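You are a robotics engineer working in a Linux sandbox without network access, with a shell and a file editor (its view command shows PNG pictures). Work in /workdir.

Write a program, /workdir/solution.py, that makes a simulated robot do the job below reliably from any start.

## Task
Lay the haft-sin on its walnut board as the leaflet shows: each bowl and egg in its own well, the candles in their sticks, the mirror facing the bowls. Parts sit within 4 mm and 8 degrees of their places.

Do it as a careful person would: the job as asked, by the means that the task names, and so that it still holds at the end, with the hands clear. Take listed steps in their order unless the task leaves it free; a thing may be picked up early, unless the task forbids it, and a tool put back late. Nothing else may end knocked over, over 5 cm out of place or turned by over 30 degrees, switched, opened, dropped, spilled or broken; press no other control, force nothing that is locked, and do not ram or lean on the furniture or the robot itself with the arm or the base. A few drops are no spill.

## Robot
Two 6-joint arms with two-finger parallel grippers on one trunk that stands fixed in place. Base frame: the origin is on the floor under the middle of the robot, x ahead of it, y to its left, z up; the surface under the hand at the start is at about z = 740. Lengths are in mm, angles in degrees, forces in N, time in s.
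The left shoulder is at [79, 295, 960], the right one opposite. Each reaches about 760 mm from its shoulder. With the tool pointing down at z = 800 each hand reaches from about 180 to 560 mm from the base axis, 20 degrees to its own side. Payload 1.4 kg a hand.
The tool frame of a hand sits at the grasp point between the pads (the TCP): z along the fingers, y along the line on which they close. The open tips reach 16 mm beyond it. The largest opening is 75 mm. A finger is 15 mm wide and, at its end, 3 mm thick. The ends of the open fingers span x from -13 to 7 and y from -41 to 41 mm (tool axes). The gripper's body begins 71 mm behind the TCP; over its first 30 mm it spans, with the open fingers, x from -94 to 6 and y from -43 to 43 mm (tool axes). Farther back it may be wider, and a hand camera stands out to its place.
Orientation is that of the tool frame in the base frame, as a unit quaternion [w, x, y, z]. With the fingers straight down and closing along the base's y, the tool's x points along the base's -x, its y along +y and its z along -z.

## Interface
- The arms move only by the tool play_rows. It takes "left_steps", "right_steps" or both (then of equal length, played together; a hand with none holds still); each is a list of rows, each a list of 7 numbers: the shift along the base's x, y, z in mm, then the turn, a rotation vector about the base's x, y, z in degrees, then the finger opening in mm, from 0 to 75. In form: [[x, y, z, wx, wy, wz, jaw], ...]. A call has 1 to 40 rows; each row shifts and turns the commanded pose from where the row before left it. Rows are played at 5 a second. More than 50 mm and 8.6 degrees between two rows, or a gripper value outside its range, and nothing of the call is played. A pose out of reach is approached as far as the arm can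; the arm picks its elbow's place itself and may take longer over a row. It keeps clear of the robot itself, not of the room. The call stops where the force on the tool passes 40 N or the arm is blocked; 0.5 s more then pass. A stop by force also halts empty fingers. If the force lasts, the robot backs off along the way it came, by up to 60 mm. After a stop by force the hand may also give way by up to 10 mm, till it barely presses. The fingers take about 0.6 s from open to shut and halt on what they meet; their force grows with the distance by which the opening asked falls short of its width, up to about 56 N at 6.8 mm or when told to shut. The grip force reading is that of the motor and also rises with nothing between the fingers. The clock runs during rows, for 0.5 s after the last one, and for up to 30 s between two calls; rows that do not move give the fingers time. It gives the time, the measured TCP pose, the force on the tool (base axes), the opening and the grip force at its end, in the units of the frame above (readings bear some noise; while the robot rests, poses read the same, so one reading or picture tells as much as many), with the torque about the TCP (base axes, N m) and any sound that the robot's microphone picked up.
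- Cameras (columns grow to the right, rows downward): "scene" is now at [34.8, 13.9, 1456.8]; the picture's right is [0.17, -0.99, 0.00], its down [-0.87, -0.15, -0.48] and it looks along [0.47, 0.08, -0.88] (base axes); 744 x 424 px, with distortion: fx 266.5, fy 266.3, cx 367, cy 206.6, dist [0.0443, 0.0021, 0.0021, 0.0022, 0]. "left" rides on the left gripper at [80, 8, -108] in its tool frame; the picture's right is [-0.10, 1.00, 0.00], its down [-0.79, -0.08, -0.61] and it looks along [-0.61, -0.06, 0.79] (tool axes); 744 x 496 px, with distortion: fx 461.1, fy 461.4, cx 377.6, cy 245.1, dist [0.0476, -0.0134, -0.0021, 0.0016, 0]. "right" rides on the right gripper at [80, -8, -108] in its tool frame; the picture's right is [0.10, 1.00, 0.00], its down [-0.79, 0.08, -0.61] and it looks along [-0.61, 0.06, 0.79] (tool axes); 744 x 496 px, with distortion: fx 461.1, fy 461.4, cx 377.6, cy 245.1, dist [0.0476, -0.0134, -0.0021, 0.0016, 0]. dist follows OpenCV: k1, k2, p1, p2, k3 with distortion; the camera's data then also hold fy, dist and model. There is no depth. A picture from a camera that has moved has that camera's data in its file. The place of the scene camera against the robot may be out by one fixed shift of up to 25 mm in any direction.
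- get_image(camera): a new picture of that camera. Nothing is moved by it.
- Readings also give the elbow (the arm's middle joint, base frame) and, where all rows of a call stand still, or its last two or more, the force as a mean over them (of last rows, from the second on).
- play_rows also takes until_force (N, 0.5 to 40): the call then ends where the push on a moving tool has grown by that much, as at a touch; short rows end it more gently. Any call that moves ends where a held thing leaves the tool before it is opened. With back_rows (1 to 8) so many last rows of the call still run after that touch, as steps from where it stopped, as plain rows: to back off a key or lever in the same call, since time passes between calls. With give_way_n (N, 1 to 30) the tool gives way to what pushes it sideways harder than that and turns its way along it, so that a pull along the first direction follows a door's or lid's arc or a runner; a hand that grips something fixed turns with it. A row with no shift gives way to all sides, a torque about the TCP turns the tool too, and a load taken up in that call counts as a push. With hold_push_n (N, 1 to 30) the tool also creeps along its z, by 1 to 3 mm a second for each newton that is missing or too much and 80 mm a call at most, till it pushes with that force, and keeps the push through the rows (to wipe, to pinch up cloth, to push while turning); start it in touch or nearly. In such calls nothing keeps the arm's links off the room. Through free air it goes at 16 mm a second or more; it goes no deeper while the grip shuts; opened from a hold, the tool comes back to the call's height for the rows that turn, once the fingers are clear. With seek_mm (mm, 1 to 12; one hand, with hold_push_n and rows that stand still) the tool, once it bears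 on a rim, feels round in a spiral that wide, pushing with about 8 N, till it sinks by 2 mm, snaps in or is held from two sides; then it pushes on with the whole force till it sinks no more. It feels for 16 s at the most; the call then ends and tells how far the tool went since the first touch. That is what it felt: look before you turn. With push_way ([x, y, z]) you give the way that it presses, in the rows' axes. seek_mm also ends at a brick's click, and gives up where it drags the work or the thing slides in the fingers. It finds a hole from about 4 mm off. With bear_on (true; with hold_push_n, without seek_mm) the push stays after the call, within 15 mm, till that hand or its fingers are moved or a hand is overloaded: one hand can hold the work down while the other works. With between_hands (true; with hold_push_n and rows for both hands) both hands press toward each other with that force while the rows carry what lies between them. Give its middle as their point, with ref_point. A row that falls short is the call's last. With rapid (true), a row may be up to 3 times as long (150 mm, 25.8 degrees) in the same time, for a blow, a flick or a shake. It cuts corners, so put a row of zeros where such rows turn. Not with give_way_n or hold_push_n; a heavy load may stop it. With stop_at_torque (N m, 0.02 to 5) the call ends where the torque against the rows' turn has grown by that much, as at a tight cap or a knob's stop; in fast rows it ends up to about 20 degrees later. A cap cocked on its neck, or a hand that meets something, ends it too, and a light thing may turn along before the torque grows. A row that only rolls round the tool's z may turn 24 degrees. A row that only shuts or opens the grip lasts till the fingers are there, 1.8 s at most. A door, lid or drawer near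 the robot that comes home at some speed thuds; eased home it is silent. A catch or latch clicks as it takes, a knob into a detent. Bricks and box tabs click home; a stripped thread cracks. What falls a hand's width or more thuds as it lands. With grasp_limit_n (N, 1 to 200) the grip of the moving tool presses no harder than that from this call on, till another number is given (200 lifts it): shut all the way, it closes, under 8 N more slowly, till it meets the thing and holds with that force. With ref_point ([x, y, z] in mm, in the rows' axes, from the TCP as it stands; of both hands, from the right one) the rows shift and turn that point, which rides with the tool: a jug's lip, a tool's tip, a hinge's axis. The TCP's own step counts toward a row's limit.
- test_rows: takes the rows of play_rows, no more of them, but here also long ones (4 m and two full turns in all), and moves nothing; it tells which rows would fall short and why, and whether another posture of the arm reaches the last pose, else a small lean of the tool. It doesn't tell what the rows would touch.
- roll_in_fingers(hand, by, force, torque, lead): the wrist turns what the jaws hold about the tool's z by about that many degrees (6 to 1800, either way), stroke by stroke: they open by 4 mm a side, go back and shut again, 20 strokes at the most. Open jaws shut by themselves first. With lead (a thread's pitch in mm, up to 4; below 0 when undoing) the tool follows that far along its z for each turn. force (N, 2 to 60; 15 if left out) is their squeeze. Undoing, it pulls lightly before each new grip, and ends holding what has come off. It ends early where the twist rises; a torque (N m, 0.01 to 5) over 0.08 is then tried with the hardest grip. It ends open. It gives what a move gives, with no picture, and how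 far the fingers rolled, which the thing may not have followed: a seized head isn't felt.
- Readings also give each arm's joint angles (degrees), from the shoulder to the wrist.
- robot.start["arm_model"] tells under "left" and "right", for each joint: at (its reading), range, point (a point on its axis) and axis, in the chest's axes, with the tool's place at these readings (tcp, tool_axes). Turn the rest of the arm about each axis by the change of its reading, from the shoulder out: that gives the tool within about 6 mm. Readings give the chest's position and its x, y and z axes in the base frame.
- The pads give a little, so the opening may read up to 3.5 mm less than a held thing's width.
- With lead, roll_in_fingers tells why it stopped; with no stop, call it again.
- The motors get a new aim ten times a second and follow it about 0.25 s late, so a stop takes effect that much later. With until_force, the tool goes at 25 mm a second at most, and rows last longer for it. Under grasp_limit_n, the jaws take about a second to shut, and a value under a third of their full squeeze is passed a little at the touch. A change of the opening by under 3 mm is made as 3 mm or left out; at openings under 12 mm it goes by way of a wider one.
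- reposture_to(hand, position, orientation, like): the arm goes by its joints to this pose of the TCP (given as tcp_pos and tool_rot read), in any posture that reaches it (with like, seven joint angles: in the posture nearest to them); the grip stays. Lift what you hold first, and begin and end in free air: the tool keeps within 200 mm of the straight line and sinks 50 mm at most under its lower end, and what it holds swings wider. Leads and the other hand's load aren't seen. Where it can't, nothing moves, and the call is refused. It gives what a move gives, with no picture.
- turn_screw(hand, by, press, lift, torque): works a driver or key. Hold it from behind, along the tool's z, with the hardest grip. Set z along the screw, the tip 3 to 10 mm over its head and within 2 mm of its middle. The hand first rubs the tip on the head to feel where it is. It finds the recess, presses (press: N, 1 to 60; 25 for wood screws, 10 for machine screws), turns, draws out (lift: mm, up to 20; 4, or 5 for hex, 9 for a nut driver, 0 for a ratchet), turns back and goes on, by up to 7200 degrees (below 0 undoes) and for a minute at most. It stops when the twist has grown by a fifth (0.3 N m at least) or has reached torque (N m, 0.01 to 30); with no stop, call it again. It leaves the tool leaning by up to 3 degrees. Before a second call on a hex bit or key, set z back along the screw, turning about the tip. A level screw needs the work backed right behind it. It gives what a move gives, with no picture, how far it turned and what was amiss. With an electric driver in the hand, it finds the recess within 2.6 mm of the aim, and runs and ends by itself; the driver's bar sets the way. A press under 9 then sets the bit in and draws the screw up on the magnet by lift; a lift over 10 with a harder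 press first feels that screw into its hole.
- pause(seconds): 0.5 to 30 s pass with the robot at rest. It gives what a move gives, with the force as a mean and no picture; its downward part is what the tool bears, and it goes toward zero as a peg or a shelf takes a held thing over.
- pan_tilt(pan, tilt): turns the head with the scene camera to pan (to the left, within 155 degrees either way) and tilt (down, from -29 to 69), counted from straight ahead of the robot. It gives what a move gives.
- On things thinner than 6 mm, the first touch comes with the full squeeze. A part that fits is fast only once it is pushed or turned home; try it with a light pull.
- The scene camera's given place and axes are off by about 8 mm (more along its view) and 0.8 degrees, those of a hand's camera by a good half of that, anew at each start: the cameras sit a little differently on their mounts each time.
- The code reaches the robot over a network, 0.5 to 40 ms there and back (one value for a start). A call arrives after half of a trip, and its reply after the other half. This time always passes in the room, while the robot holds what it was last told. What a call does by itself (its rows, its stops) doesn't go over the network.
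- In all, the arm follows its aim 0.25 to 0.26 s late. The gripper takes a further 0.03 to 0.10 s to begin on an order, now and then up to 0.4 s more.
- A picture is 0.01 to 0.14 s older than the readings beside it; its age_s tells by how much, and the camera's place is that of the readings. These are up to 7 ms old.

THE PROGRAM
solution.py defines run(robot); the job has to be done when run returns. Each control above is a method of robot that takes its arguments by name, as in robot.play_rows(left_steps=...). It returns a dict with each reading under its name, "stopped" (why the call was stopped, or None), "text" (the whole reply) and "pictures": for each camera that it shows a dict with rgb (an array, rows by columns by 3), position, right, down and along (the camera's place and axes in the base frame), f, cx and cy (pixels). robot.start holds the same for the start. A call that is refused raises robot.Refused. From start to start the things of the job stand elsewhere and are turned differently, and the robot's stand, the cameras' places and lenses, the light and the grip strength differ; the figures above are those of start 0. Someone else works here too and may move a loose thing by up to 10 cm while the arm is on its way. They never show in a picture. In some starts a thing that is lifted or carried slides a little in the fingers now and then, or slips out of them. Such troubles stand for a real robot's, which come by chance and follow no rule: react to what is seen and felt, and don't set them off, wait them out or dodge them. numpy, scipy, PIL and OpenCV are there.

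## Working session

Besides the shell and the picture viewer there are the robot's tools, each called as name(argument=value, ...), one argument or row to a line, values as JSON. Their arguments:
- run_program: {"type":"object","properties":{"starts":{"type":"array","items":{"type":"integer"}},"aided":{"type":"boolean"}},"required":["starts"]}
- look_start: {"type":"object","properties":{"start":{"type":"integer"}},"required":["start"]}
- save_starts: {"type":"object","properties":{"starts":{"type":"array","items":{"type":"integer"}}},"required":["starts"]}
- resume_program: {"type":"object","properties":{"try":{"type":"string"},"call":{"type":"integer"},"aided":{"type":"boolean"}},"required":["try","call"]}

Start 0 reads:
time_s: 0.0
left_tcp_pos: [328.8, 221.4, 1004.8]
left_tool_rot: [0.005, 0.003, 1.0, -0.005]
left_wrist_force: [0.1, 0.5, 0.5]
left_moment: [0.0, -0.04, 0.02]
left_gripper_width: 75.0
left_finger_force: 0.1
left_joint angles: [13.9, 10.6, 0.0, 87.2, 81.4, 89.5, 13.5]
left_elbow: [127.1, 284.0, 1218.8]
right_tcp_pos: [264.3, -58.4, 1005.7]
right_tool_rot: [-0.001, -0.01, 1.0, 0.01]
right_wrist_force: [0.6, -0.1, 0.8]
right_moment: [0.01, 0.01, 0.0]
right_gripper_width: 75.0
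right_finger_force: 0.1
right_joint angles: [43.8, 16.2, 0.0, 80.2, 82.9, 89.0, 42.7]
right_elbow: [128.0, -235.1, 1213.1]
chest position: [0.1, 0.0, 960.1]
chest axes: [[1.0, 0.0, 0.0], [0.0, 1.0, 0.0], [0.0, 0.0, 1.0]]
head pan, tilt: [9.8, 61.4]
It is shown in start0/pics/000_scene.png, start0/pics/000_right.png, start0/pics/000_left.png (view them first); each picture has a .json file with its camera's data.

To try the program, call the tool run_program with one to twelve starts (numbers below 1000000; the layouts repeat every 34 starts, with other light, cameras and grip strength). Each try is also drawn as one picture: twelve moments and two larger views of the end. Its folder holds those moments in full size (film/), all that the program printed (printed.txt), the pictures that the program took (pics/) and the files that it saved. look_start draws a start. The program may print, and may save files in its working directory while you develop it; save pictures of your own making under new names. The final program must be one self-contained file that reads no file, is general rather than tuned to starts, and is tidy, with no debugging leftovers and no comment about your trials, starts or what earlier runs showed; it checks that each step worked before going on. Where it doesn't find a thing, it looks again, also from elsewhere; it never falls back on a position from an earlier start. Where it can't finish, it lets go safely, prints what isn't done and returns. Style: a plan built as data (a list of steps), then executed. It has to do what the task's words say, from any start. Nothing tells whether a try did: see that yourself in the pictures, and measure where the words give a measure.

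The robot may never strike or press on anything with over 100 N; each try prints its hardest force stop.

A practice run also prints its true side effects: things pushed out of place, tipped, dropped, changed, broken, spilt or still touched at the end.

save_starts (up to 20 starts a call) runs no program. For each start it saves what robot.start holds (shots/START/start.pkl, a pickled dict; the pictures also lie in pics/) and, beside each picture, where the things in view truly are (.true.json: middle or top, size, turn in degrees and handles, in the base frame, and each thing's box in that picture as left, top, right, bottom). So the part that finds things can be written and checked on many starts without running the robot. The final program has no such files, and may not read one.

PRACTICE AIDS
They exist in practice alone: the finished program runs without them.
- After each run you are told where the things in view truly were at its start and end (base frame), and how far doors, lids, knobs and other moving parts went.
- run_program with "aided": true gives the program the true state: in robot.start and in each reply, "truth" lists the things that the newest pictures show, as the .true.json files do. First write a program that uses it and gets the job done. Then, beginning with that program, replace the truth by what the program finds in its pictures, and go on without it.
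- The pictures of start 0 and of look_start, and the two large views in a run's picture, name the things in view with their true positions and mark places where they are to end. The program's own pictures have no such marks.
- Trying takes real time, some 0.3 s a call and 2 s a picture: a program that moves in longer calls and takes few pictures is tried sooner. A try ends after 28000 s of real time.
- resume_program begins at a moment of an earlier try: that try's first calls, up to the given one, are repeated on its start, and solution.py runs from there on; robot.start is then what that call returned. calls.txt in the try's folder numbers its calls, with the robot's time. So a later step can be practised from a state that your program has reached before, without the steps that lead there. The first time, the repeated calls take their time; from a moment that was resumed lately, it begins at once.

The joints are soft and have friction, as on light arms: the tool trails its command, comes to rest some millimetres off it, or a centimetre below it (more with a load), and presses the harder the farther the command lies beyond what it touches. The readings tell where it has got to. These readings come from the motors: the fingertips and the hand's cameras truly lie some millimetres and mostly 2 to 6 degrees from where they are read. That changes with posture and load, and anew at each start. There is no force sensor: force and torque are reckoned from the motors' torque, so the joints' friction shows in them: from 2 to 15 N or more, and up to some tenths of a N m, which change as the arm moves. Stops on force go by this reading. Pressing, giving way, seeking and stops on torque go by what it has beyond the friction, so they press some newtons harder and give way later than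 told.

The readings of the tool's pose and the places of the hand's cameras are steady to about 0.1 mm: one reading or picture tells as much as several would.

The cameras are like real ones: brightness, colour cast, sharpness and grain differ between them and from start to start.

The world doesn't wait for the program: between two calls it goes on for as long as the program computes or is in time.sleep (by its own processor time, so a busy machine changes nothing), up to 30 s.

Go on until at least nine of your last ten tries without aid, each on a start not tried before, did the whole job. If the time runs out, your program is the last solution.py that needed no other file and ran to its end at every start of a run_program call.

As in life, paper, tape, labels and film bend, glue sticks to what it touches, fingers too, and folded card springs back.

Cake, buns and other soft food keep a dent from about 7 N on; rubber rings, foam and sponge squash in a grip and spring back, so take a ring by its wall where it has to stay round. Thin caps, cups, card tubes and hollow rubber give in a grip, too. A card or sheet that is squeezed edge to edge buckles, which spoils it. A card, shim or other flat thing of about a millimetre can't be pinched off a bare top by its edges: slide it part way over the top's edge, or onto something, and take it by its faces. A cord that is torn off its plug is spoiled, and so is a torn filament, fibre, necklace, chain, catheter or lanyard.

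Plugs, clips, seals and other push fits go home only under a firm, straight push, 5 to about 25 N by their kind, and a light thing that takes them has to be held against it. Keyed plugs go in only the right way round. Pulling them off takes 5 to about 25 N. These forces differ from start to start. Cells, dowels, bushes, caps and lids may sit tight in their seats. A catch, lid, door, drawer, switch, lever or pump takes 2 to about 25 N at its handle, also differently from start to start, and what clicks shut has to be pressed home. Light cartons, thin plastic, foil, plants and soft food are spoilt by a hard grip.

```bash
cd /workdir; ls -laR . | head -50; nproc; free -g; python3 -c "import numpy, scipy, cv2, PIL; print(numpy.__version__, scipy.__version__, cv2.__version__, PIL.__version__)"; cat start0/pics/*.json
```

```text
.:
total 16
drwxr-xr-x  4 agent agent 4096 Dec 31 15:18 .
drwxr-xr-x 22 root  root  4096 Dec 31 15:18 ..
drwxr-xr-x  2 agent agent 4096 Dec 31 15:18 pics
drwxr-xr-x  3 agent agent 4096 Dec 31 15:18 start0

./pics:
total 8
drwxr-xr-x 2 agent agent 4096 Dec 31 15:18 .
drwxr-xr-x 4 agent agent 4096 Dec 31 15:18 ..

./start0:
total 12
drwxr-xr-x 3 agent agent 4096 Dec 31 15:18 .
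drwxr-xr-x 4 agent agent 4096 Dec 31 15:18 ..
drwxr-xr-x 2 agent agent 4096 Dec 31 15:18 pics

./start0/pics:
total 1456
drwxr-xr-x 2 agent agent   4096 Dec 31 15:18 .
drwxr-xr-x 3 agent agent   4096 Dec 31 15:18 ..
-rw-r--r-- 1 agent agent    276 Jan  1  1970 000_left.json
-rw-r--r-- 1 agent agent 477564 Jan  1  1970 000_left.png
-rw-r--r-- 1 agent agent    273 Jan  1  1970 000_right.json
-rw-r--r-- 1 agent agent 461914 Jan  1  1970 000_right.png
-rw-r--r-- 1 agent agent    271 Jan  1  1970 000_scene.json
-rw-r--r-- 1 agent agent 524519 Jan  1  1970 000_scene.png
2
               total        used        free      shared  buff/cache   available
Mem:               3           0           3           0           0           3
Swap:              0           0           0
2.3.5 1.16.1 4.12.0 12.3.0
{"position": [246.8, 230.8, 1112.3], "right": [0.1051, 0.9944, -0.0097], "down": [0.7791, -0.0762, 0.6223], "along": [0.6181, -0.073, -0.7827], "f": 461.1, "cx": 377.6, "cy": 245.1, "fy": 461.4, "dist": [0.0476, -0.0134, -0.0021, 0.0016, 0], "model": "radial", "age_s": 0.028}{"position": [184.9, -69.3, 1113.1], "right": [-0.1159, 0.993, 0.0213], "down": [0.7862, 0.0786, 0.613], "along": [0.6071, 0.0877, -0.7898], "f": 461.1, "cx": 377.6, "cy": 245.1, "fy": 461.4, "dist": [0.0476, -0.0134, -0.0021, 0.0016, 0], "model": "radial", "age_s": 0.039}{"position": [34.8, 13.9, 1456.8], "right": [0.1699, -0.9855, 0.0], "down": [-0.8654, -0.1492, -0.4784], "along": [0.4715, 0.0813, -0.8781], "f": 266.5, "cx": 367.0, "cy": 206.6, "fy": 266.3, "dist": [0.0443, 0.0021, 0.0021, 0.0022, 0], "model": "radial", "age_s": 0.051}
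```

View /workdir/start0/pics/000_scene.png

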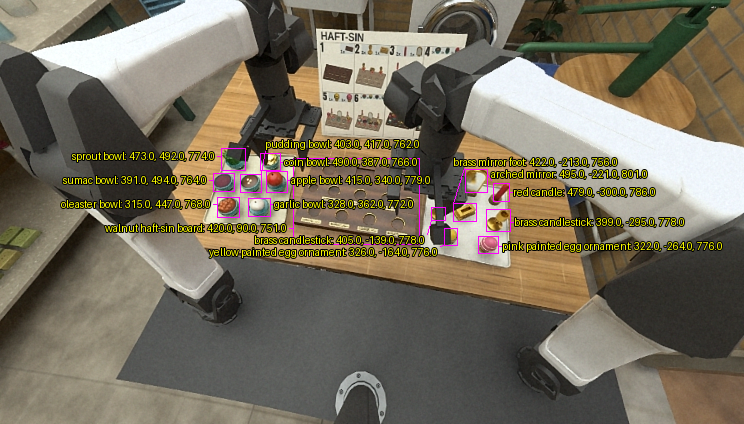

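View /workdir/start0/pics/000_right.png

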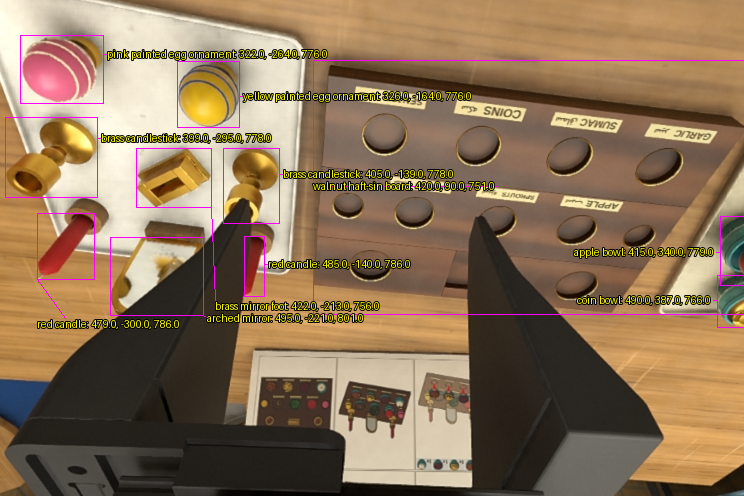

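View /workdir/start0/pics/000_left.png

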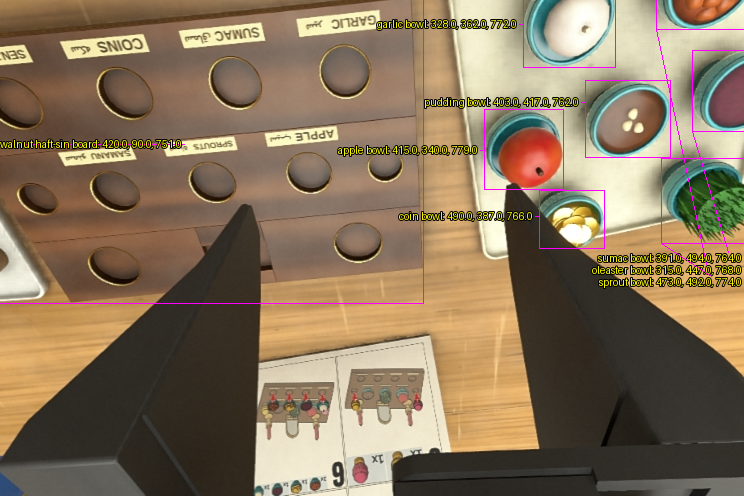

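save_starts(
  starts=[0,1,2,3,4,5,6,7,8,9,10,11,12,13,14,15,16,17,18,19],
)

```text
shots/0: start.pkl, pics/000_scene.true.json, pics/000_right.true.json, pics/000_left.true.json
shots/1: start.pkl, pics/000_scene.true.json, pics/000_right.true.json, pics/000_left.true.json
shots/2: start.pkl, pics/000_scene.true.json, pics/000_right.true.json, pics/000_left.true.json
shots/3: start.pkl, pics/000_scene.true.json, pics/000_right.true.json, pics/000_left.true.json
shots/4: start.pkl, pics/000_scene.true.json, pics/000_right.true.json, pics/000_left.true.json
shots/5: start.pkl, pics/000_scene.true.json, pics/000_right.true.json, pics/000_left.true.json
shots/6: start.pkl, pics/000_scene.true.json, pics/000_right.true.json, pics/000_left.true.json
shots/7: start.pkl, pics/000_scene.true.json, pics/000_right.true.json, pics/000_left.true.json
shots/8: start.pkl, pics/000_scene.true.json, pics/000_right.true.json, pics/000_left.true.json
shots/9: start.pkl, pics/000_scene.true.json, pics/000_right.true.json, pics/000_left.true.json
shots/10: start.pkl, pics/000_scene.true.json, pics/000_right.true.json, pics/000_left.true.json
shots/11: start.pkl, pics/000_scene.true.json, pics/000_right.true.json, pics/000_left.true.json
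shots/12: start.pkl, pics/000_scene.true.json, pics/000_right.true.json, pics/000_left.true.json
shots/13: start.pkl, pics/000_scene.true.json, pics/000_right.true.json, pics/000_left.true.json
shots/14: start.pkl, pics/000_scene.true.json, pics/000_right.true.json, pics/000_left.true.json
shots/15: start.pkl, pics/000_scene.true.json, pics/000_right.true.json, pics/000_left.true.json
shots/16: start.pkl, pics/000_scene.true.json, pics/000_right.true.json, pics/000_left.true.json
shots/17: start.pkl, pics/000_scene.true.json, pics/000_right.true.json, pics/000_left.true.json
shots/18: start.pkl, pics/000_scene.true.json, pics/000_right.true.json, pics/000_left.true.json
shots/19: start.pkl, pics/000_scene.true.json, pics/000_right.true.json, pics/000_left.true.json
```

look_start(
  start=1,
)

```text
time_s: 0.0
left_tcp_pos: [327.4, 227.0, 1004.8]
left_tool_rot: [0.009, 0.005, 1.0, 0.003]
left_wrist_force: [0.1, 0.9, 0.2]
left_moment: [-0.02, -0.03, -0.01]
left_gripper_width: 75.0
left_finger_force: 0.1
left_joint angles: [13.5, 9.9, 0.0, 88.0, 81.2, 90.5, 13.0]
left_elbow: [124.0, 285.1, 1220.1]
right_tcp_pos: [278.8, -438.7, 1002.3]
right_tool_rot: [-0.01, 0.007, 1.0, -0.006]
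right_wrist_force: [-0.2, 0.4, 0.1]
right_moment: [-0.01, 0.0, 0.02]
right_gripper_width: 75.0
right_finger_force: 0.1
right_joint angles: [-27.3, 6.3, 0.0, 93.1, 81.3, 91.2, -26.4]
right_elbow: [103.9, -321.9, 1221.9]
chest position: [-0.0, -0.1, 959.9]
chest axes: [[1.0, 0.0, 0.0], [0.0, 1.0, 0.0], [0.0, 0.0, 1.0]]
head pan, tilt: [16.7, 62.0]
pictures: runs/002_start1/pics/000_scene.png, runs/002_start1/pics/000_right.png, runs/002_start1/pics/000_left.png
```

```bash
cd /workdir; cat shots/0/pics/000_scene.true.json; echo; cat shots/0/pics/000_left.true.json; echo;  python3 -c "
import pickle
s=pickle.load(open('shots/0/start.pkl','rb'))
for k,v in s.items():
    if k=='pictures':
        for c,p in v.items(): print(c,{a:(b if a!='rgb' else b.shape) for a,b in p.items()})
    else: print(k,':',v)
"; ls shots/0/pics
```

```text
{"time_s": 0.0, "things": [{"name": "walnut haft-sin board", "centre": [420.0, 90.0, 751.0], "size": [340.0, 230.0, 22.0], "yaw": -90.0, "tilt": 0, "foot_top_z": [740.0, 762.0], "box": [293, 158, 419, 244]}, {"name": "garlic bowl", "centre": [328.0, 362.0, 772.0], "size": [54.0, 54.0, 57.0], "yaw": -81.0, "tilt": 0, "foot_top_z": [744.0, 801.0], "box": [248, 198, 270, 216]}, {"name": "sumac bowl", "centre": [391.0, 494.0, 764.0], "size": [54.0, 54.0, 41.0], "yaw": -81.0, "tilt": 0, "foot_top_z": [744.0, 785.0], "box": [213, 173, 234, 191]}, {"name": "coin bowl", "centre": [490.0, 387.0, 766.0], "size": [54.0, 54.0, 45.0], "yaw": -81.0, "tilt": 0, "foot_top_z": [744.0, 789.0], "box": [260, 153, 280, 170]}, {"name": "oleaster bowl", "centre": [315.0, 447.0, 768.0], "size": [54.0, 54.0, 49.0], "yaw": -81.0, "tilt": 0, "foot_top_z": [744.0, 793.0], "box": [217, 197, 239, 217]}, {"name": "apple bowl", "centre": [415.0, 340.0, 779.0], "size": [54.0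, 54.0, 70.0], "yaw": -81.0, "tilt": 0, "foot_top_z": [744.0, 814.0], "box": [266, 171, 287, 192]}, {"name": "sprout bowl", "centre": [473.0, 492.0, 774.0], "size": [54.0, 54.0, 60.0], "yaw": -104.0, "tilt": 0, "foot_top_z": [744.0, 804.0], "box": [221, 148, 245, 170]}, {"name": "pudding bowl", "centre": [403.0, 417.0, 762.0], "size": [54.0, 54.0, 37.0], "yaw": -81.0, "tilt": 0, "foot_top_z": [744.0, 781.0], "box": [240, 174, 261, 192]}, {"name": "pink painted egg ornament", "centre": [322.0, -264.0, 776.0], "size": [39.0, 39.0, 63.0], "yaw": -92.0, "tilt": 0, "foot_top_z": [744.0, 807.0], "box": [478, 236, 498, 253]}, {"name": "brass candlestick", "centre": [405.0, -139.0, 778.0], "size": [40.0, 40.0, 68.0], "yaw": -92.0, "tilt": 0, "foot_top_z": [744.0, 812.0], "box": [431, 207, 445, 220]}, {"name": "red candle", "centre": [485.0, -140.0, 786.0], "size": [16.0, 16.0, 85.0], "yaw": -92.0, "tilt": 0, "foot_top_z": [744.0, 829.0]}, {"name": "yellow painted egg ornament", "centre": [326.0, -164.0, 776.0], "size": [39.0, 39.0, 63.0], "yaw": -92.0, "tilt": 0, "foot_top_z": [744.0, 807.0], "box": [444, 228, 457, 245]}, {"name": "brass candlestick", "centre": [399.0, -295.0, 778.0], "size": [40.0, 40.0, 68.0], "yaw": -92.0, "tilt": 0, "foot_top_z": [744.0, 812.0], "box": [486, 209, 510, 231]}, {"name": "red candle", "centre": [479.0, -300.0, 786.0], "size": [16.0, 16.0, 85.0], "yaw": -92.0, "tilt": 0, "foot_top_z": [744.0, 829.0], "box": [493, 183, 509, 201]}, {"name": "brass mirror foot", "centre": [422.0, -213.0, 756.0], "size": [55.0, 32.0, 24.0], "yaw": -56.0, "tilt": 0, "foot_top_z": [744.0, 767.0], "box": [453, 203, 476, 221]}, {"name": "arched mirror", "centre": [495.0, -221.0, 801.0], "size": [58.0, 8.0, 114.0], "yaw": -92.0, "tilt": 0, "foot_top_z": [744.0, 858.0], "box":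 [465, 169, 487, 192]}]}
{"time_s": 0.0, "things": [{"name": "walnut haft-sin board", "centre": [420.0, 90.0, 751.0], "size": [340.0, 230.0, 22.0], "yaw": -90.0, "tilt": 0, "foot_top_z": [740.0, 762.0], "box": [-6, -12, 423, 303]}, {"name": "garlic bowl", "centre": [328.0, 362.0, 772.0], "size": [54.0, 54.0, 57.0], "yaw": -81.0, "tilt": 0, "foot_top_z": [744.0, 801.0], "box": [523, -13, 615, 67]}, {"name": "sumac bowl", "centre": [391.0, 494.0, 764.0], "size": [54.0, 54.0, 41.0], "yaw": -81.0, "tilt": 0, "foot_top_z": [744.0, 785.0], "box": [692, 50, 764, 131]}, {"name": "coin bowl", "centre": [490.0, 387.0, 766.0], "size": [54.0, 54.0, 45.0], "yaw": -81.0, "tilt": 0, "foot_top_z": [744.0, 789.0], "box": [539, 190, 604, 248]}, {"name": "oleaster bowl", "centre": [315.0, 447.0, 768.0], "size": [54.0, 54.0, 49.0], "yaw": -81.0, "tilt": 0, "foot_top_z": [744.0, 793.0], "box": [656, -16, 756, 29]}, {"name": "apple bowl", "centre": [415.0, 340.0, 779.0], "size": [54.0, 54.0, 70.0], "yaw": -81.0, "tilt": 0, "foot_top_z": [744.0, 814.0], "box": [484, 109, 563, 189]}, {"name": "sprout bowl", "centre": [473.0, 492.0, 774.0], "size": [54.0, 54.0, 60.0], "yaw": -104.0, "tilt": 0, "foot_top_z": [744.0, 804.0], "box": [661, 158, 762, 243]}, {"name": "pudding bowl", "centre": [403.0, 417.0, 762.0], "size": [54.0, 54.0, 37.0], "yaw": -81.0, "tilt": 0, "foot_top_z": [744.0, 781.0], "box": [585, 80, 670, 157]}, {"name": "pink painted egg ornament", "centre": [322.0, -264.0, 776.0], "size": [39.0, 39.0, 63.0], "yaw": -92.0, "tilt": 0, "foot_top_z": [744.0, 807.0]}, {"name": "brass candlestick", "centre": [405.0, -139.0, 778.0], "size": [40.0, 40.0, 68.0], "yaw": -92.0, "tilt": 0, "foot_top_z": [744.0, 812.0]}, {"name": "red candle", "centre": [485.0, -140.0, 786.0], "size": [16.0, 16.0, 85.0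], "yaw": -92.0, "tilt": 0, "foot_top_z": [744.0, 829.0]}, {"name": "yellow painted egg ornament", "centre": [326.0, -164.0, 776.0], "size": [39.0, 39.0, 63.0], "yaw": -92.0, "tilt": 0, "foot_top_z": [744.0, 807.0]}, {"name": "brass candlestick", "centre": [399.0, -295.0, 778.0], "size": [40.0, 40.0, 68.0], "yaw": -92.0, "tilt": 0, "foot_top_z": [744.0, 812.0]}, {"name": "red candle", "centre": [479.0, -300.0, 786.0], "size": [16.0, 16.0, 85.0], "yaw": -92.0, "tilt": 0, "foot_top_z": [744.0, 829.0]}, {"name": "brass mirror foot", "centre": [422.0, -213.0, 756.0], "size": [55.0, 32.0, 24.0], "yaw": -56.0, "tilt": 0, "foot_top_z": [744.0, 767.0]}, {"name": "arched mirror", "centre": [495.0, -221.0, 801.0], "size": [58.0, 8.0, 114.0], "yaw": -92.0, "tilt": 0, "foot_top_z": [744.0, 858.0]}]}
stopped : None
text : time_s: 0.0
left_tcp_pos: [328.8, 221.4, 1004.8]
left_tool_rot: [0.005, 0.003, 1.0, -0.005]
left_wrist_force: [0.1, 0.5, 0.5]
left_moment: [0.0, -0.04, 0.02]
left_gripper_width: 75.0
left_finger_force: 0.1
left_joint angles: [13.9, 10.6, 0.0, 87.2, 81.4, 89.5, 13.5]
left_elbow: [127.1, 284.0, 1218.8]
right_tcp_pos: [264.3, -58.4, 1005.7]
right_tool_rot: [-0.001, -0.01, 1.0, 0.01]
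right_wrist_force: [0.6, -0.1, 0.8]
right_moment: [0.01, 0.01, 0.0]
right_gripper_width: 75.0
right_finger_force: 0.1
right_joint angles: [43.8, 16.2, 0.0, 80.2, 82.9, 89.0, 42.7]
right_elbow: [128.0, -235.1, 1213.1]
chest position: [0.1, 0.0, 960.1]
chest axes: [[1.0, 0.0, 0.0], [0.0, 1.0, 0.0], [0.0, 0.0, 1.0]]
head pan, tilt: [9.8, 61.4]
time_s : 0.0
left_tcp_pos : [328.8, 221.4, 1004.8]
left_tool_rot : [0.005, 0.003, 1.0, -0.005]
left_wrist_force : [0.1, 0.5, 0.5]
left_moment : [0.0, -0.04, 0.02]
left_gripper_width : 75.0
left_finger_force : 0.1
left_joint angles : [13.9, 10.6, 0.0, 87.2, 81.4, 89.5, 13.5]
left_elbow : [127.1, 284.0, 1218.8]
right_tcp_pos : [264.3, -58.4, 1005.7]
right_tool_rot : [-0.001, -0.01, 1.0, 0.01]
right_wrist_force : [0.6, -0.1, 0.8]
right_moment : [0.01, 0.01, 0.0]
right_gripper_width : 75.0
right_finger_force : 0.1
right_joint angles : [43.8, 16.2, 0.0, 80.2, 82.9, 89.0, 42.7]
right_elbow : [128.0, -235.1, 1213.1]
chest position : [0.1, 0.0, 960.1]
chest axes : [[1.0, 0.0, 0.0], [0.0, 1.0, 0.0], [0.0, 0.0, 1.0]]
head pan, tilt : [9.8, 61.4]
scene {'position': array([  34.8,   13.9, 1456.8]), 'right': array([ 0.1699, -0.9855,  0.    ]), 'down': array([-0.8654, -0.1492, -0.4784]), 'along': array([ 0.4715,  0.0813, -0.8781]), 'f': 266.5, 'cx': 367.0, 'cy': 206.6, 'fy': 266.3, 'dist': array([0.0443, 0.0021, 0.0021, 0.0022, 0.    ]), 'model': 'radial', 'age_s': 0.051, 'rgb': (424, 744, 3)}
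right {'position': array([ 184.9,  -69.3, 1113.1]), 'right': array([-0.1159,  0.993 ,  0.0213]), 'down': array([0.7862, 0.0786, 0.613 ]), 'along': array([ 0.6071,  0.0877, -0.7898]), 'f': 461.1, 'cx': 377.6, 'cy': 245.1, 'fy': 461.4, 'dist': array([ 0.0476, -0.0134, -0.0021,  0.0016,  0.    ]), 'model': 'radial', 'age_s': 0.039, 'rgb': (496, 744, 3)}
left {'position': array([ 246.8,  230.8, 1112.3]), 'right': array([ 0.1051,  0.9944, -0.0097]), 'down': array([ 0.7791, -0.0762,  0.6223]), 'along': array([ 0.6181, -0.073 , -0.7827]), 'f': 461.1, 'cx': 377.6, 'cy': 245.1, 'fy': 461.4, 'dist': array([ 0.0476, -0.0134, -0.0021,  0.0016,  0.    ]), 'model': 'radial', 'age_s': 0.028, 'rgb': (496, 744, 3)}
arm_model : {'left': {'at': [13.9, 10.6, 0.01, 87.23, 81.45, 89.53, 13.53], 'range': [[-148.0, 173.0], [-88.0, 118.0], [0.0, 0.0], [2.0, 175.0], [-88.0, 88.0], [2.0, 178.0], [-118.0, 118.0]], 'point': [[60.0, 300.0, -40.9], [79.4, 295.2, 0.0], [79.4, 295.2, 0.0], [126.5, 283.5, 259.5], [370.1, 223.3, 285.6], [409.3, 213.6, 212.1], [371.4, 222.7, 176.3]], 'axis': [[0.0, 0.0, -1.0], [0.2402, 0.9707, 0.0], [0.0, 0.0, 0.0], [0.2402, 0.9707, 0.0], [0.2402, 0.9707, 0.0], [0.9707, -0.2401, 0.0126], [-0.0103, 0.0109, 0.9999]], 'slides': [False, False, False, False, False, False, False], 'tcp': [328.7, 221.5, 44.8], 'tool_axes': [[-0.9999, 0.0064, -0.0103], [0.0066, 0.9999, -0.0109], [0.0103, -0.0109, -0.9999]]}, 'right': {'at': [43.84, 16.23, 0.0, 80.17, 82.87, 89.01, 42.73], 'range': [[-148.0, 173.0], [-88.0, 118.0], [0.0, 0.0], [2.0, 175.0], [-88.0, 88.0], [2.0, 178.0], [-118.0, 118.0]], 'point': [[60.0, -300.0, -40.9], [74.4, -286.1, 0.0], [74.4, -286.1, 0.0], [127.6, -235.0, 253.5], [308.0, -61.7, 285.8], [337.2, -33.7, 212.4], [308.6, -60.3, 176.5]], 'axis': [[0.0, 0.0, 1.0], [-0.6927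, 0.7212, 0.0], [0.0, 0.0, 0.0], [-0.6927, 0.7212, 0.0], [-0.6927, 0.7212, 0.0], [-0.7212, -0.6926, -0.0129], [-0.0026, 0.0214, -0.9998]], 'slides': [False, False, False, False, False, False, False], 'tcp': [264.3, -58.4, 45.7], 'tool_axes': [[-0.9998, -0.0196, 0.0022], [-0.0196, 0.9996, 0.0214], [-0.0026, 0.0214, -0.9998]]}}
000_left.json
000_left.png
000_left.true.json
000_right.json
000_right.png
000_right.true.json
000_scene.json
000_scene.png
000_scene.true.json
```

View /workdir/runs/002_start1/pics/000_scene.png

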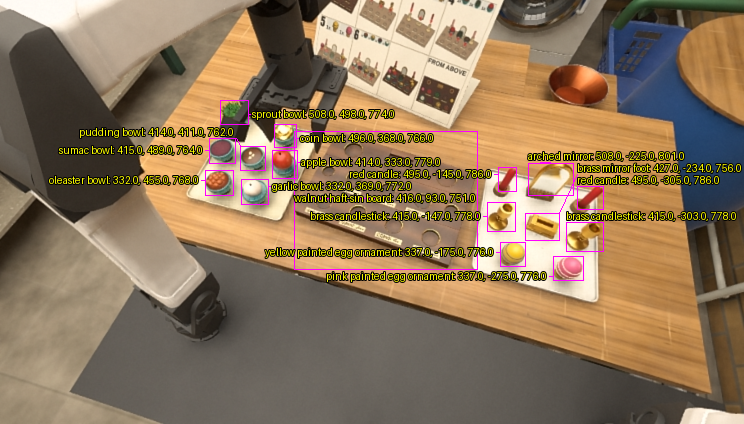

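save_starts(
  starts=[20,21,22,23,24,25,26,27,28,29,30,31,32,33],
)

```text
shots/20: start.pkl, pics/000_scene.true.json, pics/000_right.true.json, pics/000_left.true.json
shots/21: start.pkl, pics/000_scene.true.json, pics/000_right.true.json, pics/000_left.true.json
shots/22: start.pkl, pics/000_scene.true.json, pics/000_right.true.json, pics/000_left.true.json
shots/23: start.pkl, pics/000_scene.true.json, pics/000_right.true.json, pics/000_left.true.json
shots/24: start.pkl, pics/000_scene.true.json, pics/000_right.true.json, pics/000_left.true.json
shots/25: start.pkl, pics/000_scene.true.json, pics/000_right.true.json, pics/000_left.true.json
shots/26: start.pkl, pics/000_scene.true.json, pics/000_right.true.json, pics/000_left.true.json
shots/27: start.pkl, pics/000_scene.true.json, pics/000_right.true.json, pics/000_left.true.json
shots/28: start.pkl, pics/000_scene.true.json, pics/000_right.true.json, pics/000_left.true.json
shots/29: start.pkl, pics/000_scene.true.json, pics/000_right.true.json, pics/000_left.true.json
shots/30: start.pkl, pics/000_scene.true.json, pics/000_right.true.json, pics/000_left.true.json
shots/31: start.pkl, pics/000_scene.true.json, pics/000_right.true.json, pics/000_left.true.json
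shots/32: start.pkl, pics/000_scene.true.json, pics/000_right.true.json, pics/000_left.true.json
shots/33: start.pkl, pics/000_scene.true.json, pics/000_right.true.json, pics/000_left.true.json
```

```bash
cd /workdir; cat > survey.py <<'E'
import json,pickle,numpy as np
for s in range(34):
    T={}
    for c in ('scene','left','right'):
        for t in json.load(open(f'shots/{s}/pics/000_{c}.true.json'))['things']:
            T[(t['name'],tuple(t['centre']))]=t
    st=pickle.load(open(f'shots/{s}/start.pkl','rb'))
    print(s,'L',st['left_tcp_pos'],'R',st['right_tcp_pos'],st['head pan, tilt'],'fs',st['pictures']['scene']['f'],st['pictures']['scene']['rgb'].shape,'fh',st['pictures']['left']['f'],st['pictures']['right']['f'],st['pictures']['left']['rgb'].shape)
    print('   '+'; '.join(f"{n.replace(' bowl','').replace('walnut haft-sin ','').replace(' painted egg ornament','').replace('brass ','')} {c[0]:.0f},{c[1]:.0f},{c[2]:.0f} y{t['yaw']:.0f}" for (n,c),t in T.items()))
E
python3 survey.py
```

```text
0 L [328.8, 221.4, 1004.8] R [264.3, -58.4, 1005.7] [9.8, 61.4] fs 266.5 (424, 744, 3) fh 461.1 461.1 (496, 744, 3)
   board 420,90,751 y-90; garlic 328,362,772 y-81; sumac 391,494,764 y-81; coin 490,387,766 y-81; oleaster 315,447,768 y-81; apple 415,340,779 y-81; sprout 473,492,774 y-104; pudding 403,417,762 y-81; pink 322,-264,776 y-92; candlestick 405,-139,778 y-92; red candle 485,-140,786 y-92; yellow 326,-164,776 y-92; candlestick 399,-295,778 y-92; red candle 479,-300,786 y-92; mirror foot 422,-213,756 y-56; arched mirror 495,-221,801 y-92
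1 L [327.4, 227.0, 1004.8] R [278.8, -438.7, 1002.3] [16.7, 62.0] fs 353.6 (424, 744, 3) fh 461.1 461.1 (496, 744, 3)
   board 416,93,751 y-95; garlic 332,369,772 y-90; sumac 415,489,764 y-90; coin 496,368,766 y-90; oleaster 332,455,768 y-90; apple 414,333,779 y-90; sprout 508,498,774 y-88; pudding 414,411,762 y-90; pink 337,-275,776 y-90; candlestick 415,-147,778 y-90; red candle 495,-145,786 y-90; yellow 337,-175,776 y-90; candlestick 415,-303,778 y-90; red candle 495,-305,786 y-90; mirror foot 427,-234,756 y-101; arched mirror 508,-225,801 y-90
2 L [329.3, 224.1, 1005.4] R [273.0, -442.9, 1000.8] [3.3, 56.1] fs 267.2 (424, 744, 3) fh 461.1 461.1 (496, 744, 3)
   board 516,101,751 y-90; garlic 421,368,772 y-92; sumac 508,485,764 y-92; oleaster 424,454,768 y-92; apple 501,330,779 y-92; sprout 588,447,774 y-92; pudding 505,408,762 y-92; pink 436,-272,776 y-91; candlestick 516,-145,778 y-91; red candle 596,-145,786 y-91; yellow 438,-172,776 y-91; candlestick 499,-288,778 y168; red candle 593,-305,786 y-91; mirror foot 515,-223,756 y-91; arched mirror 608,-225,801 y-91; cream tray 505,408,745 y-92
3 L [237.8, 477.4, 1012.2] R [276.6, -438.1, 1002.5] [4.6, 54.5] fs 346.1 (424, 744, 3) fh 461.1 461.1 (496, 744, 3)
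   board 475,99,751 y-92; garlic 371,372,772 y-92; sumac 458,490,764 y-92; coin 535,365,766 y-92; oleaster 374,458,768 y-92; apple 452,334,779 y-92; sprout 557,478,774 y-72; pudding 455,412,762 y-92; pink 370,-272,776 y-93; candlestick 453,-148,778 y-93; red candle 533,-149,786 y-93; yellow 374,-172,776 y-93; candlestick 477,-303,778 y109; red candle 526,-309,786 y-93; mirror foot 450,-226,756 y-93; arched mirror 543,-230,801 y-93
4 L [247.9, 481.5, 1006.5] R [272.4, -443.6, 1001.8] [22.3, 60.8] fs 268.3 (424, 744, 3) fh 461.1 461.1 (496, 744, 3)
   board 502,88,751 y-87; garlic 455,366,772 y-91; sumac 539,485,764 y-91; coin 619,363,766 y-91; oleaster 456,452,768 y-91; apple 536,329,779 y-91; sprout 643,476,774 y-172; pudding 538,407,762 y-91; pink 437,-275,776 y-90; candlestick 516,-148,778 y-90; red candle 596,-147,786 y-90; yellow 438,-175,776 y-90; candlestick 515,-304,778 y-90; red candle 595,-307,786 y-90; mirror foot 516,-226,756 y-90; arched mirror 609,-227,801 y-90
5 L [284.7, 182.3, 1005.1] R [276.1, -445.7, 1003.7] [8.5, 58.7] fs 352.7 (424, 744, 3) fh 461.1 461.1 (496, 744, 3)
   board 472,84,751 y-89; garlic 397,381,772 y-95; sumac 489,495,764 y-95; oleaster 404,466,768 y-95; apple 476,339,779 y-95; sprout 590,485,774 y71; pudding 482,417,762 y-95; pink 387,-275,776 y-90; candlestick 465,-147,778 y-90; red candle 545,-145,786 y-90; yellow 387,-175,776 y-90; candlestick 465,-303,778 y-90; red candle 545,-305,786 y-90; mirror foot 488,-209,756 y145; arched mirror 558,-225,801 y-90; cream tray 482,417,745 y-95
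6 L [263.2, 64.9, 1007.9] R [246.2, -482.8, 1003.3] [-6.0, 59.7] fs 284.8 (424, 744, 3) fh 461.1 461.1 (496, 744, 3)
   board 456,-10,751 y-91; garlic 373,264,772 y-92; sumac 459,382,764 y-92; coin 537,258,766 y-92; oleaster 376,350,768 y-92; apple 454,226,779 y-92; sprout 550,377,774 y31; pudding 457,304,762 y-92; pink 387,-375,776 y-90; candlestick 465,-247,778 y-90; red candle 545,-245,786 y-90; yellow 387,-275,776 y-90; candlestick 456,-397,778 y87; red candle 545,-405,786 y-90; mirror foot 489,-338,756 y-167; arched mirror 558,-325,801 y-90
7 L [310.6, 125.3, 1005.6] R [296.4, -153.6, 1028.2] [1.7, 61.1] fs 351.4 (424, 744, 3) fh 461.1 461.1 (496, 744, 3)
   board 415,48,751 y-89; garlic 316,329,772 y-94; sumac 406,444,764 y-94; coin 479,318,766 y-94; oleaster 322,414,768 y-94; apple 395,288,779 y-94; sprout 508,395,774 y19; pudding 400,366,762 y-94; pink 308,-315,776 y-96; candlestick 399,-196,778 y-96; red candle 479,-202,786 y-96; yellow 319,-215,776 y-96; candlestick 409,-368,778 y87; red candle 462,-361,786 y-96; mirror foot 391,-273,756 y-96; arched mirror 484,-283,801 y-96
8 L [261.3, 70.1, 1007.7] R [297.7, -149.7, 1005.8] [-4.2, 62.4] fs 309.2 (424, 744, 3) fh 461.1 461.1 (496, 744, 3)
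   board 359,-14,751 y-91; garlic 286,275,772 y-93; sumac 375,391,764 y-93; coin 466,264,766 y-97; oleaster 291,361,768 y-93; apple 366,236,779 y-93; sprout 455,351,774 y-93; pudding 371,313,762 y-93; pink 288,-380,776 y-88; candlestick 362,-249,778 y-88; red candle 442,-244,786 y-88; yellow 285,-280,776 y-88; candlestick 347,-396,778 y100; red candle 447,-404,786 y-88; mirror foot 364,-327,756 y-88; arched mirror 457,-324,801 y-88
9 L [306.3, 131.0, 1005.9] R [261.0, -460.6, 1002.4] [4.9, 52.0] fs 325.1 (424, 744, 3) fh 461.1 461.1 (496, 744, 3)
   board 504,37,751 y-88; garlic 425,325,772 y-92; sumac 512,443,764 y-92; coin 589,319,766 y-92; oleaster 429,411,768 y-92; apple 506,287,779 y-92; sprout 593,405,774 y-92; pudding 509,365,762 y-92; pink 437,-325,776 y-90; candlestick 515,-197,778 y-90; red candle 595,-195,786 y-90; yellow 437,-225,776 y-90; candlestick 520,-363,778 y-90; red candle 595,-355,786 y-90; mirror foot 526,-252,756 y11; arched mirror 608,-275,801 y-90
10 L [270.7, 54.2, 1006.8] R [283.8, -175.9, 1004.7] [-7.6, 52.5] fs 269.0 (424, 744, 3) fh 461.1 461.1 (496, 744, 3)
   board 421,0,751 y-89; garlic 338,276,772 y-94; sumac 427,391,764 y-94; coin 501,265,766 y-94; oleaster 343,361,768 y-94; apple 417,235,779 y-94; sprout 507,351,774 y-94; pudding 422,313,762 y-94; pink 345,-371,776 y-93; candlestick 430,-248,778 y-93; red candle 510,-251,786 y-93; yellow 350,-271,776 y-93; candlestick 421,-404,778 y-93; red candle 501,-410,786 y-93; mirror foot 425,-326,756 y-93; arched mirror 518,-331,801 y-93
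11 L [309.0, 132.3, 1006.6] R [300.0, -156.0, 1010.6] [5.7, 62.5] fs 279.8 (424, 744, 3) fh 461.1 461.1 (496, 744, 3)
   board 400,43,751 y-94; garlic 315,330,772 y-96; sumac 410,442,764 y-96; coin 478,312,766 y-96; oleaster 324,416,768 y-96; apple 393,287,779 y-96; sprout 488,398,774 y-96; pudding 401,364,762 y-96; pink 337,-325,776 y-90; candlestick 415,-197,778 y-90; red candle 495,-195,786 y-90; yellow 337,-225,776 y-90; candlestick 415,-353,778 y-90; red candle 495,-355,786 y-90; mirror foot 415,-275,756 y-90; arched mirror 508,-275,801 y-90
12 L [305.1, 127.5, 1006.7] R [260.1, -462.0, 1000.6] [-3.7, 65.5] fs 256.7 (424, 744, 3) fh 461.1 461.1 (496, 744, 3)
   board 438,43,751 y-90; garlic 363,315,772 y-91; sumac 447,435,764 y-91; coin 527,313,766 y-91; oleaster 364,401,768 y-91; apple 445,279,779 y-91; sprout 544,423,774 y104; pudding 446,357,762 y-91; pink 372,-319,776 y-95; candlestick 461,-198,778 y-95; red candle 541,-204,786 y-95; yellow 381,-219,776 y-95; candlestick 447,-354,778 y-95; red candle 526,-363,786 y-95; mirror foot 454,-276,756 y-95; arched mirror 547,-285,801 y-95
13 L [284.2, 423.8, 1003.4] R [232.6, -496.1, 1001.3] [-15.4, 49.2] fs 266.3 (424, 744, 3) fh 461.1 461.1 (496, 744, 3)
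   board 511,-60,751 y-90; garlic 406,224,772 y-94; sumac 497,338,764 y-94; coin 570,211,766 y-94; oleaster 412,309,768 y-94; apple 485,183,779 y-94; sprout 601,343,774 y-52; pudding 491,260,762 y-94; pink 434,-425,776 y-89; candlestick 509,-295,778 y-89; red candle 589,-291,786 y-89; yellow 431,-325,776 y-89; candlestick 513,-451,778 y-89; red candle 593,-451,786 y-89; mirror foot 507,-357,756 y11; arched mirror 604,-371,801 y-89
14 L [258.8, 102.1, 1006.7] R [260.2, -464.8, 1002.4] [10.8, 61.2] fs 323.3 (424, 744, 3) fh 461.1 461.1 (496, 744, 3)
   board 414,43,751 y-92; garlic 343,310,772 y-91; sumac 423,444,764 y-32; coin 507,306,766 y-91; oleaster 345,396,768 y-91; apple 425,273,779 y-91; sprout 509,392,774 y-91; pudding 426,351,762 y-91; pink 340,-320,776 y-91; candlestick 419,-193,778 y-91; red candle 499,-192,786 y-91; yellow 341,-220,776 y-91; candlestick 397,-348,778 y180; red candle 497,-352,786 y-91; mirror foot 418,-271,756 y-91; arched mirror 511,-272,801 y-91
15 L [279.1, 182.4, 1004.8] R [283.0, -437.0, 1001.8] [22.5, 54.0] fs 279.2 (424, 744, 3) fh 461.1 461.1 (496, 744, 3)
   board 421,96,751 y-92; garlic 356,366,772 y-87; sumac 431,492,764 y-87; coin 520,376,766 y-87; oleaster 351,452,768 y-87; apple 440,336,779 y-87; sprout 509,492,774 y-110; pudding 435,414,762 y-87; pink 329,-274,776 y-90; candlestick 406,-146,778 y-90; red candle 486,-143,786 y-90; yellow 328,-174,776 y-90; candlestick 396,-315,778 y-122; red candle 487,-303,786 y-90; mirror foot 406,-224,756 y-90; arched mirror 499,-223,801 y-90
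16 L [263.6, 86.3, 1006.6] R [260.0, -460.2, 1001.1] [-2.6, 61.1] fs 289.2 (424, 744, 3) fh 461.1 461.1 (496, 744, 3)
   board 403,48,751 y-90; garlic 342,311,772 y-91; sumac 427,430,764 y-91; coin 506,307,766 y-91; oleaster 344,397,768 y-91; apple 423,274,779 y-91; sprout 510,433,774 y-127; pudding 425,352,762 y-91; pink 337,-325,776 y-90; candlestick 415,-197,778 y-90; red candle 495,-195,786 y-90; yellow 337,-225,776 y-90; candlestick 415,-353,778 y-90; red candle 495,-355,786 y-90; mirror foot 436,-264,756 y-1; arched mirror 508,-275,801 y-90
17 L [255.7, 93.7, 1007.4] R [306.3, -147.3, 1010.0] [2.8, 62.3] fs 333.4 (424, 744, 3) fh 461.1 461.1 (496, 744, 3)
   board 390,46,751 y-92; garlic 338,312,772 y-90; sumac 420,433,764 y-90; coin 526,293,766 y83; oleaster 338,398,768 y-90; apple 420,277,779 y-90; sprout 497,409,774 y20; pudding 420,355,762 y-90; pink 337,-312,776 y-92; candlestick 420,-187,778 y-92; red candle 500,-189,786 y-92; yellow 341,-212,776 y-92; candlestick 441,-337,778 y-41; red candle 493,-349,786 y-92; mirror foot 436,-261,756 y-115; arched mirror 510,-269,801 y-92
18 L [339.4, 250.9, 1006.0] R [285.9, -416.1, 1001.9] [12.9, 64.0] fs 302.7 (424, 744, 3) fh 461.1 461.1 (496, 744, 3)
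   board 461,144,751 y-93; garlic 383,409,772 y-90; sumac 464,530,764 y-90; coin 547,410,766 y-90; oleaster 382,495,768 y-90; apple 465,374,779 y-90; sprout 546,496,774 y-90; pudding 465,452,762 y-90; pink 398,-218,776 y-89; candlestick 474,-89,778 y-89; red candle 553,-85,786 y-89; yellow 396,-118,776 y-89; candlestick 476,-245,778 y-89; red candle 556,-245,786 y-89; mirror foot 475,-167,756 y-89; arched mirror 568,-165,801 y-89
19 L [262.5, 462.1, 1002.8] R [262.4, -462.0, 1002.0] [-8.7, 50.3] fs 306.1 (424, 744, 3) fh 461.1 461.1 (496, 744, 3)
   board 504,45,751 y-89; garlic 418,320,772 y-94; sumac 508,435,764 y-94; coin 581,308,766 y-94; oleaster 424,406,768 y-94; apple 497,279,779 y-94; sprout 583,401,774 y154; pudding 503,357,762 y-94; pink 452,-332,776 y-85; candlestick 519,-198,778 y-85; red candle 599,-190,786 y-85; yellow 444,-232,776 y-85; candlestick 559,-363,778 y-92; red candle 612,-349,786 y-85; mirror foot 526,-276,756 y-85; arched mirror 618,-269,801 y-85
20 L [279.1, 437.2, 1002.9] R [296.3, -152.4, 1005.9] [4.5, 59.7] fs 303.2 (424, 744, 3) fh 461.1 461.1 (496, 744, 3)
   board 473,-13,751 y-91; garlic 407,260,772 y-86; sumac 480,387,764 y-86; coin 581,268,766 y103; oleaster 401,346,768 y-86; apple 491,231,779 y-86; sprout 564,358,774 y-86; pudding 486,309,762 y-86; pink 372,-370,776 y-90; candlestick 449,-242,778 y-90; red candle 529,-239,786 y-90; yellow 371,-270,776 y-90; candlestick 480,-411,778 y-74; red candle 531,-399,786 y-90; mirror foot 450,-320,756 y-90; arched mirror 543,-319,801 y-90
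21 L [301.1, 141.3, 1006.7] R [277.3, -441.8, 1000.5] [12.6, 52.4] fs 288.7 (424, 744, 3) fh 461.1 461.1 (496, 744, 3)
   board 411,91,751 y-88; garlic 314,368,772 y-91; sumac 397,488,764 y-91; coin 495,361,766 y-180; oleaster 315,454,768 y-91; apple 395,332,779 y-91; sprout 502,473,774 y148; pudding 396,410,762 y-91; pink 335,-268,776 y-96; candlestick 426,-149,778 y-96; red candle 506,-156,786 y-96; yellow 345,-169,776 y-96; candlestick 409,-304,778 y-96; red candle 489,-315,786 y-96; mirror foot 418,-227,756 y-96; arched mirror 510,-236,801 y-96
22 L [300.4, 152.6, 1006.4] R [276.3, -436.8, 1002.0] [4.1, 60.3] fs 260.6 (424, 744, 3) fh 461.1 461.1 (496, 744, 3)
   board 387,85,751 y-86; garlic 335,363,772 y-92; sumac 421,481,764 y-92; coin 499,357,766 y-92; oleaster 338,449,768 y-92; apple 415,325,779 y-92; sprout 515,490,774 y-144; pudding 418,403,762 y-92; pink 337,-275,776 y-90; candlestick 415,-147,778 y-90; red candle 495,-145,786 y-90; yellow 337,-175,776 y-90; candlestick 415,-303,778 y-90; red candle 495,-305,786 y-90; mirror foot 415,-225,756 y-90; arched mirror 508,-225,801 y-90
23 L [292.4, 159.0, 1006.2] R [281.8, -438.1, 1001.8] [6.0, 57.7] fs 340.2 (424, 744, 3) fh 461.1 461.1 (496, 744, 3)
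   board 410,98,751 y-91; garlic 343,368,772 y-89; sumac 423,490,764 y-89; coin 504,355,766 y-87; oleaster 341,454,768 y-89; apple 425,334,779 y-89; sprout 513,458,774 y40; pudding 424,412,762 y-89; pink 337,-263,776 y-92; candlestick 420,-138,778 y-92; red candle 500,-140,786 y-92; yellow 341,-163,776 y-92; candlestick 414,-294,778 y-92; red candle 493,-299,786 y-92; mirror foot 417,-216,756 y-92; arched mirror 510,-220,801 y-92
24 L [297.2, 148.4, 1005.5] R [272.3, -443.2, 1001.7] [5.5, 60.1] fs 324.2 (424, 744, 3) fh 461.1 461.1 (496, 744, 3)
   board 509,102,751 y-90; garlic 450,362,772 y-88; sumac 529,486,764 y-88; coin 614,367,766 y-88; oleaster 448,448,768 y-88; apple 534,330,779 y-88; sprout 612,453,774 y-88; pudding 531,408,762 y-88; pink 436,-264,776 y-97; candlestick 528,-146,778 y-97; red candle 607,-153,786 y-97; yellow 447,-165,776 y-97; candlestick 510,-301,778 y-97; red candle 589,-312,786 y-97; mirror foot 532,-229,756 y-16; arched mirror 611,-234,801 y-97
25 L [302.7, 139.8, 1005.6] R [294.6, -152.3, 1005.6] [0.3, 60.7] fs 348.4 (424, 744, 3) fh 461.1 461.1 (496, 744, 3)
   board 412,48,751 y-87; garlic 338,312,772 y-90; sumac 420,433,764 y-90; coin 508,302,766 y-33; oleaster 338,398,768 y-90; apple 420,277,779 y-90; sprout 502,398,774 y-90; pudding 420,355,762 y-90; pink 336,-328,776 y-86; candlestick 404,-195,778 y-86; red candle 484,-188,786 y-86; yellow 329,-229,776 y-86; candlestick 467,-303,778 y0; mirror foot 410,-273,756 y-86; arched mirror 503,-266,801 y-86; white candle tray 415,-273,750 y-86
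26 L [290.0, 168.7, 1004.8] R [273.6, -438.0, 1000.5] [12.9, 48.3] fs 323.3 (424, 744, 3) fh 461.1 461.1 (496, 744, 3)
   board 499,95,751 y-95; garlic 428,375,772 y-92; sumac 514,493,764 y-92; oleaster 431,461,768 y-92; apple 508,337,779 y-92; sprout 595,455,774 y-92; pudding 511,415,762 y-92; pink 437,-273,776 y-88; candlestick 511,-142,778 y-88; red candle 591,-138,786 y-88; yellow 434,-173,776 y-88; candlestick 516,-298,778 y-88; red candle 596,-298,786 y-88; mirror foot 497,-208,756 y-117; arched mirror 606,-217,801 y-88; white candle tray 518,-220,750 y-88
27 L [299.8, 153.9, 1004.9] R [264.9, -51.3, 1005.7] [4.0, 64.4] fs 274.3 (424, 744, 3) fh 461.1 461.1 (496, 744, 3)
   board 340,94,751 y-96; garlic 296,366,772 y-86; sumac 370,492,764 y-86; coin 481,402,766 y1; oleaster 291,451,768 y-86; apple 380,336,779 y-86; sprout 459,488,774 y-101; pudding 375,414,762 y-86; pink 292,-279,776 y-89; candlestick 367,-149,778 y-89; red candle 447,-145,786 y-89; yellow 290,-179,776 y-89; candlestick 371,-305,778 y-89; red candle 451,-305,786 y-89; mirror foot 369,-227,756 y-89; arched mirror 462,-225,801 y-89
28 L [262.8, 65.2, 1007.6] R [293.7, -156.8, 1005.2] [5.5, 59.3] fs 256.3 (424, 744, 3) fh 461.1 461.1 (496, 744, 3)
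   board 370,-10,751 y-90; garlic 288,262,772 y-90; sumac 370,383,764 y-90; coin 452,262,766 y-90; oleaster 288,348,768 y-90; apple 370,227,779 y-90; sprout 467,384,774 y69; pudding 370,305,762 y-90; pink 268,-368,776 y-96; candlestick 359,-248,778 y-96; red candle 438,-255,786 y-96; yellow 278,-268,776 y-96; candlestick 342,-404,778 y-96; red candle 422,-414,786 y-96; mirror foot 362,-326,756 y89; arched mirror 443,-336,801 y-96
29 L [310.1, 129.0, 1005.1] R [305.0, -133.6, 1005.6] [-0.6, 62.2] fs 316.7 (424, 744, 3) fh 461.1 461.1 (496, 744, 3)
   board 382,1,751 y-90; garlic 326,278,772 y-95; sumac 418,392,764 y-95; coin 511,251,766 y-169; oleaster 333,364,768 y-95; apple 405,237,779 y-95; sprout 515,392,774 y-92; pudding 411,314,762 y-95; pink 323,-378,776 y-86; candlestick 391,-245,778 y-86; red candle 471,-237,786 y-86; yellow 316,-278,776 y-86; candlestick 402,-401,778 y-86; red candle 482,-397,786 y-86; mirror foot 397,-323,756 y-86; arched mirror 490,-316,801 y-86
30 L [293.6, 165.8, 1006.5] R [264.7, -63.0, 1006.0] [10.3, 62.6] fs 300.8 (424, 744, 3) fh 461.1 461.1 (496, 744, 3)
   board 370,90,751 y-90; garlic 288,362,772 y-90; sumac 370,483,764 y-90; coin 452,362,766 y-90; oleaster 288,448,768 y-90; apple 370,327,779 y-90; sprout 448,460,774 y35; pudding 370,405,762 y-90; pink 295,-280,776 y-87; candlestick 368,-148,778 y-87; red candle 447,-143,786 y-87; yellow 291,-180,776 y-87; candlestick 398,-295,778 y-7; red candle 455,-302,786 y-87; mirror foot 371,-226,756 y-87; arched mirror 464,-222,801 y-87
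31 L [259.8, 458.5, 998.0] R [304.9, -147.1, 1010.5] [10.9, 60.5] fs 273.6 (424, 744, 3) fh 461.1 461.1 (496, 744, 3)
   board 421,38,751 y-89; garlic 386,328,772 y-95; sumac 478,441,764 y-95; coin 550,314,766 y-95; oleaster 394,413,768 y-95; apple 465,286,779 y-95; sprout 557,399,774 y-95; pudding 472,364,762 y-95; pink 368,-328,776 y-89; candlestick 444,-199,778 y-89; red candle 524,-196,786 y-89; yellow 366,-228,776 y-89; candlestick 446,-355,778 y-89; red candle 526,-356,786 y-89; mirror foot 445,-277,756 y-89; arched mirror 538,-276,801 y-89
32 L [257.8, 86.9, 1006.2] R [295.3, -160.5, 1004.9] [2.9, 60.6] fs 278.7 (424, 744, 3) fh 461.1 461.1 (496, 744, 3)
   board 419,-8,751 y-91; garlic 359,266,772 y-87; sumac 435,391,764 y-87; coin 546,272,766 y102; oleaster 355,352,768 y-87; apple 443,235,779 y-87; sprout 521,376,774 y-76; pudding 439,313,762 y-87; pink 333,-376,776 y-88; candlestick 407,-245,778 y-88; red candle 487,-240,786 y-88; yellow 330,-276,776 y-88; candlestick 392,-405,778 y-158; red candle 492,-400,786 y-88; mirror foot 384,-330,756 y95; arched mirror 502,-319,801 y-88
33 L [265.2, 77.0, 1006.1] R [282.6, -176.8, 1004.7] [5.9, 61.2] fs 255.9 (424, 744, 3) fh 461.1 461.1 (496, 744, 3)
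   board 415,-14,751 y-92; garlic 338,262,772 y-90; sumac 420,383,764 y-90; coin 502,262,766 y-90; oleaster 338,348,768 y-90; apple 420,227,779 y-90; sprout 502,348,774 y-90; pudding 420,305,762 y-90; pink 337,-375,776 y-90; candlestick 415,-247,778 y-90; red candle 495,-245,786 y-90; yellow 337,-275,776 y-90; candlestick 395,-400,778 y21; red candle 495,-405,786 y-90; mirror foot 415,-325,756 y-90; arched mirror 508,-325,801 y-90
```

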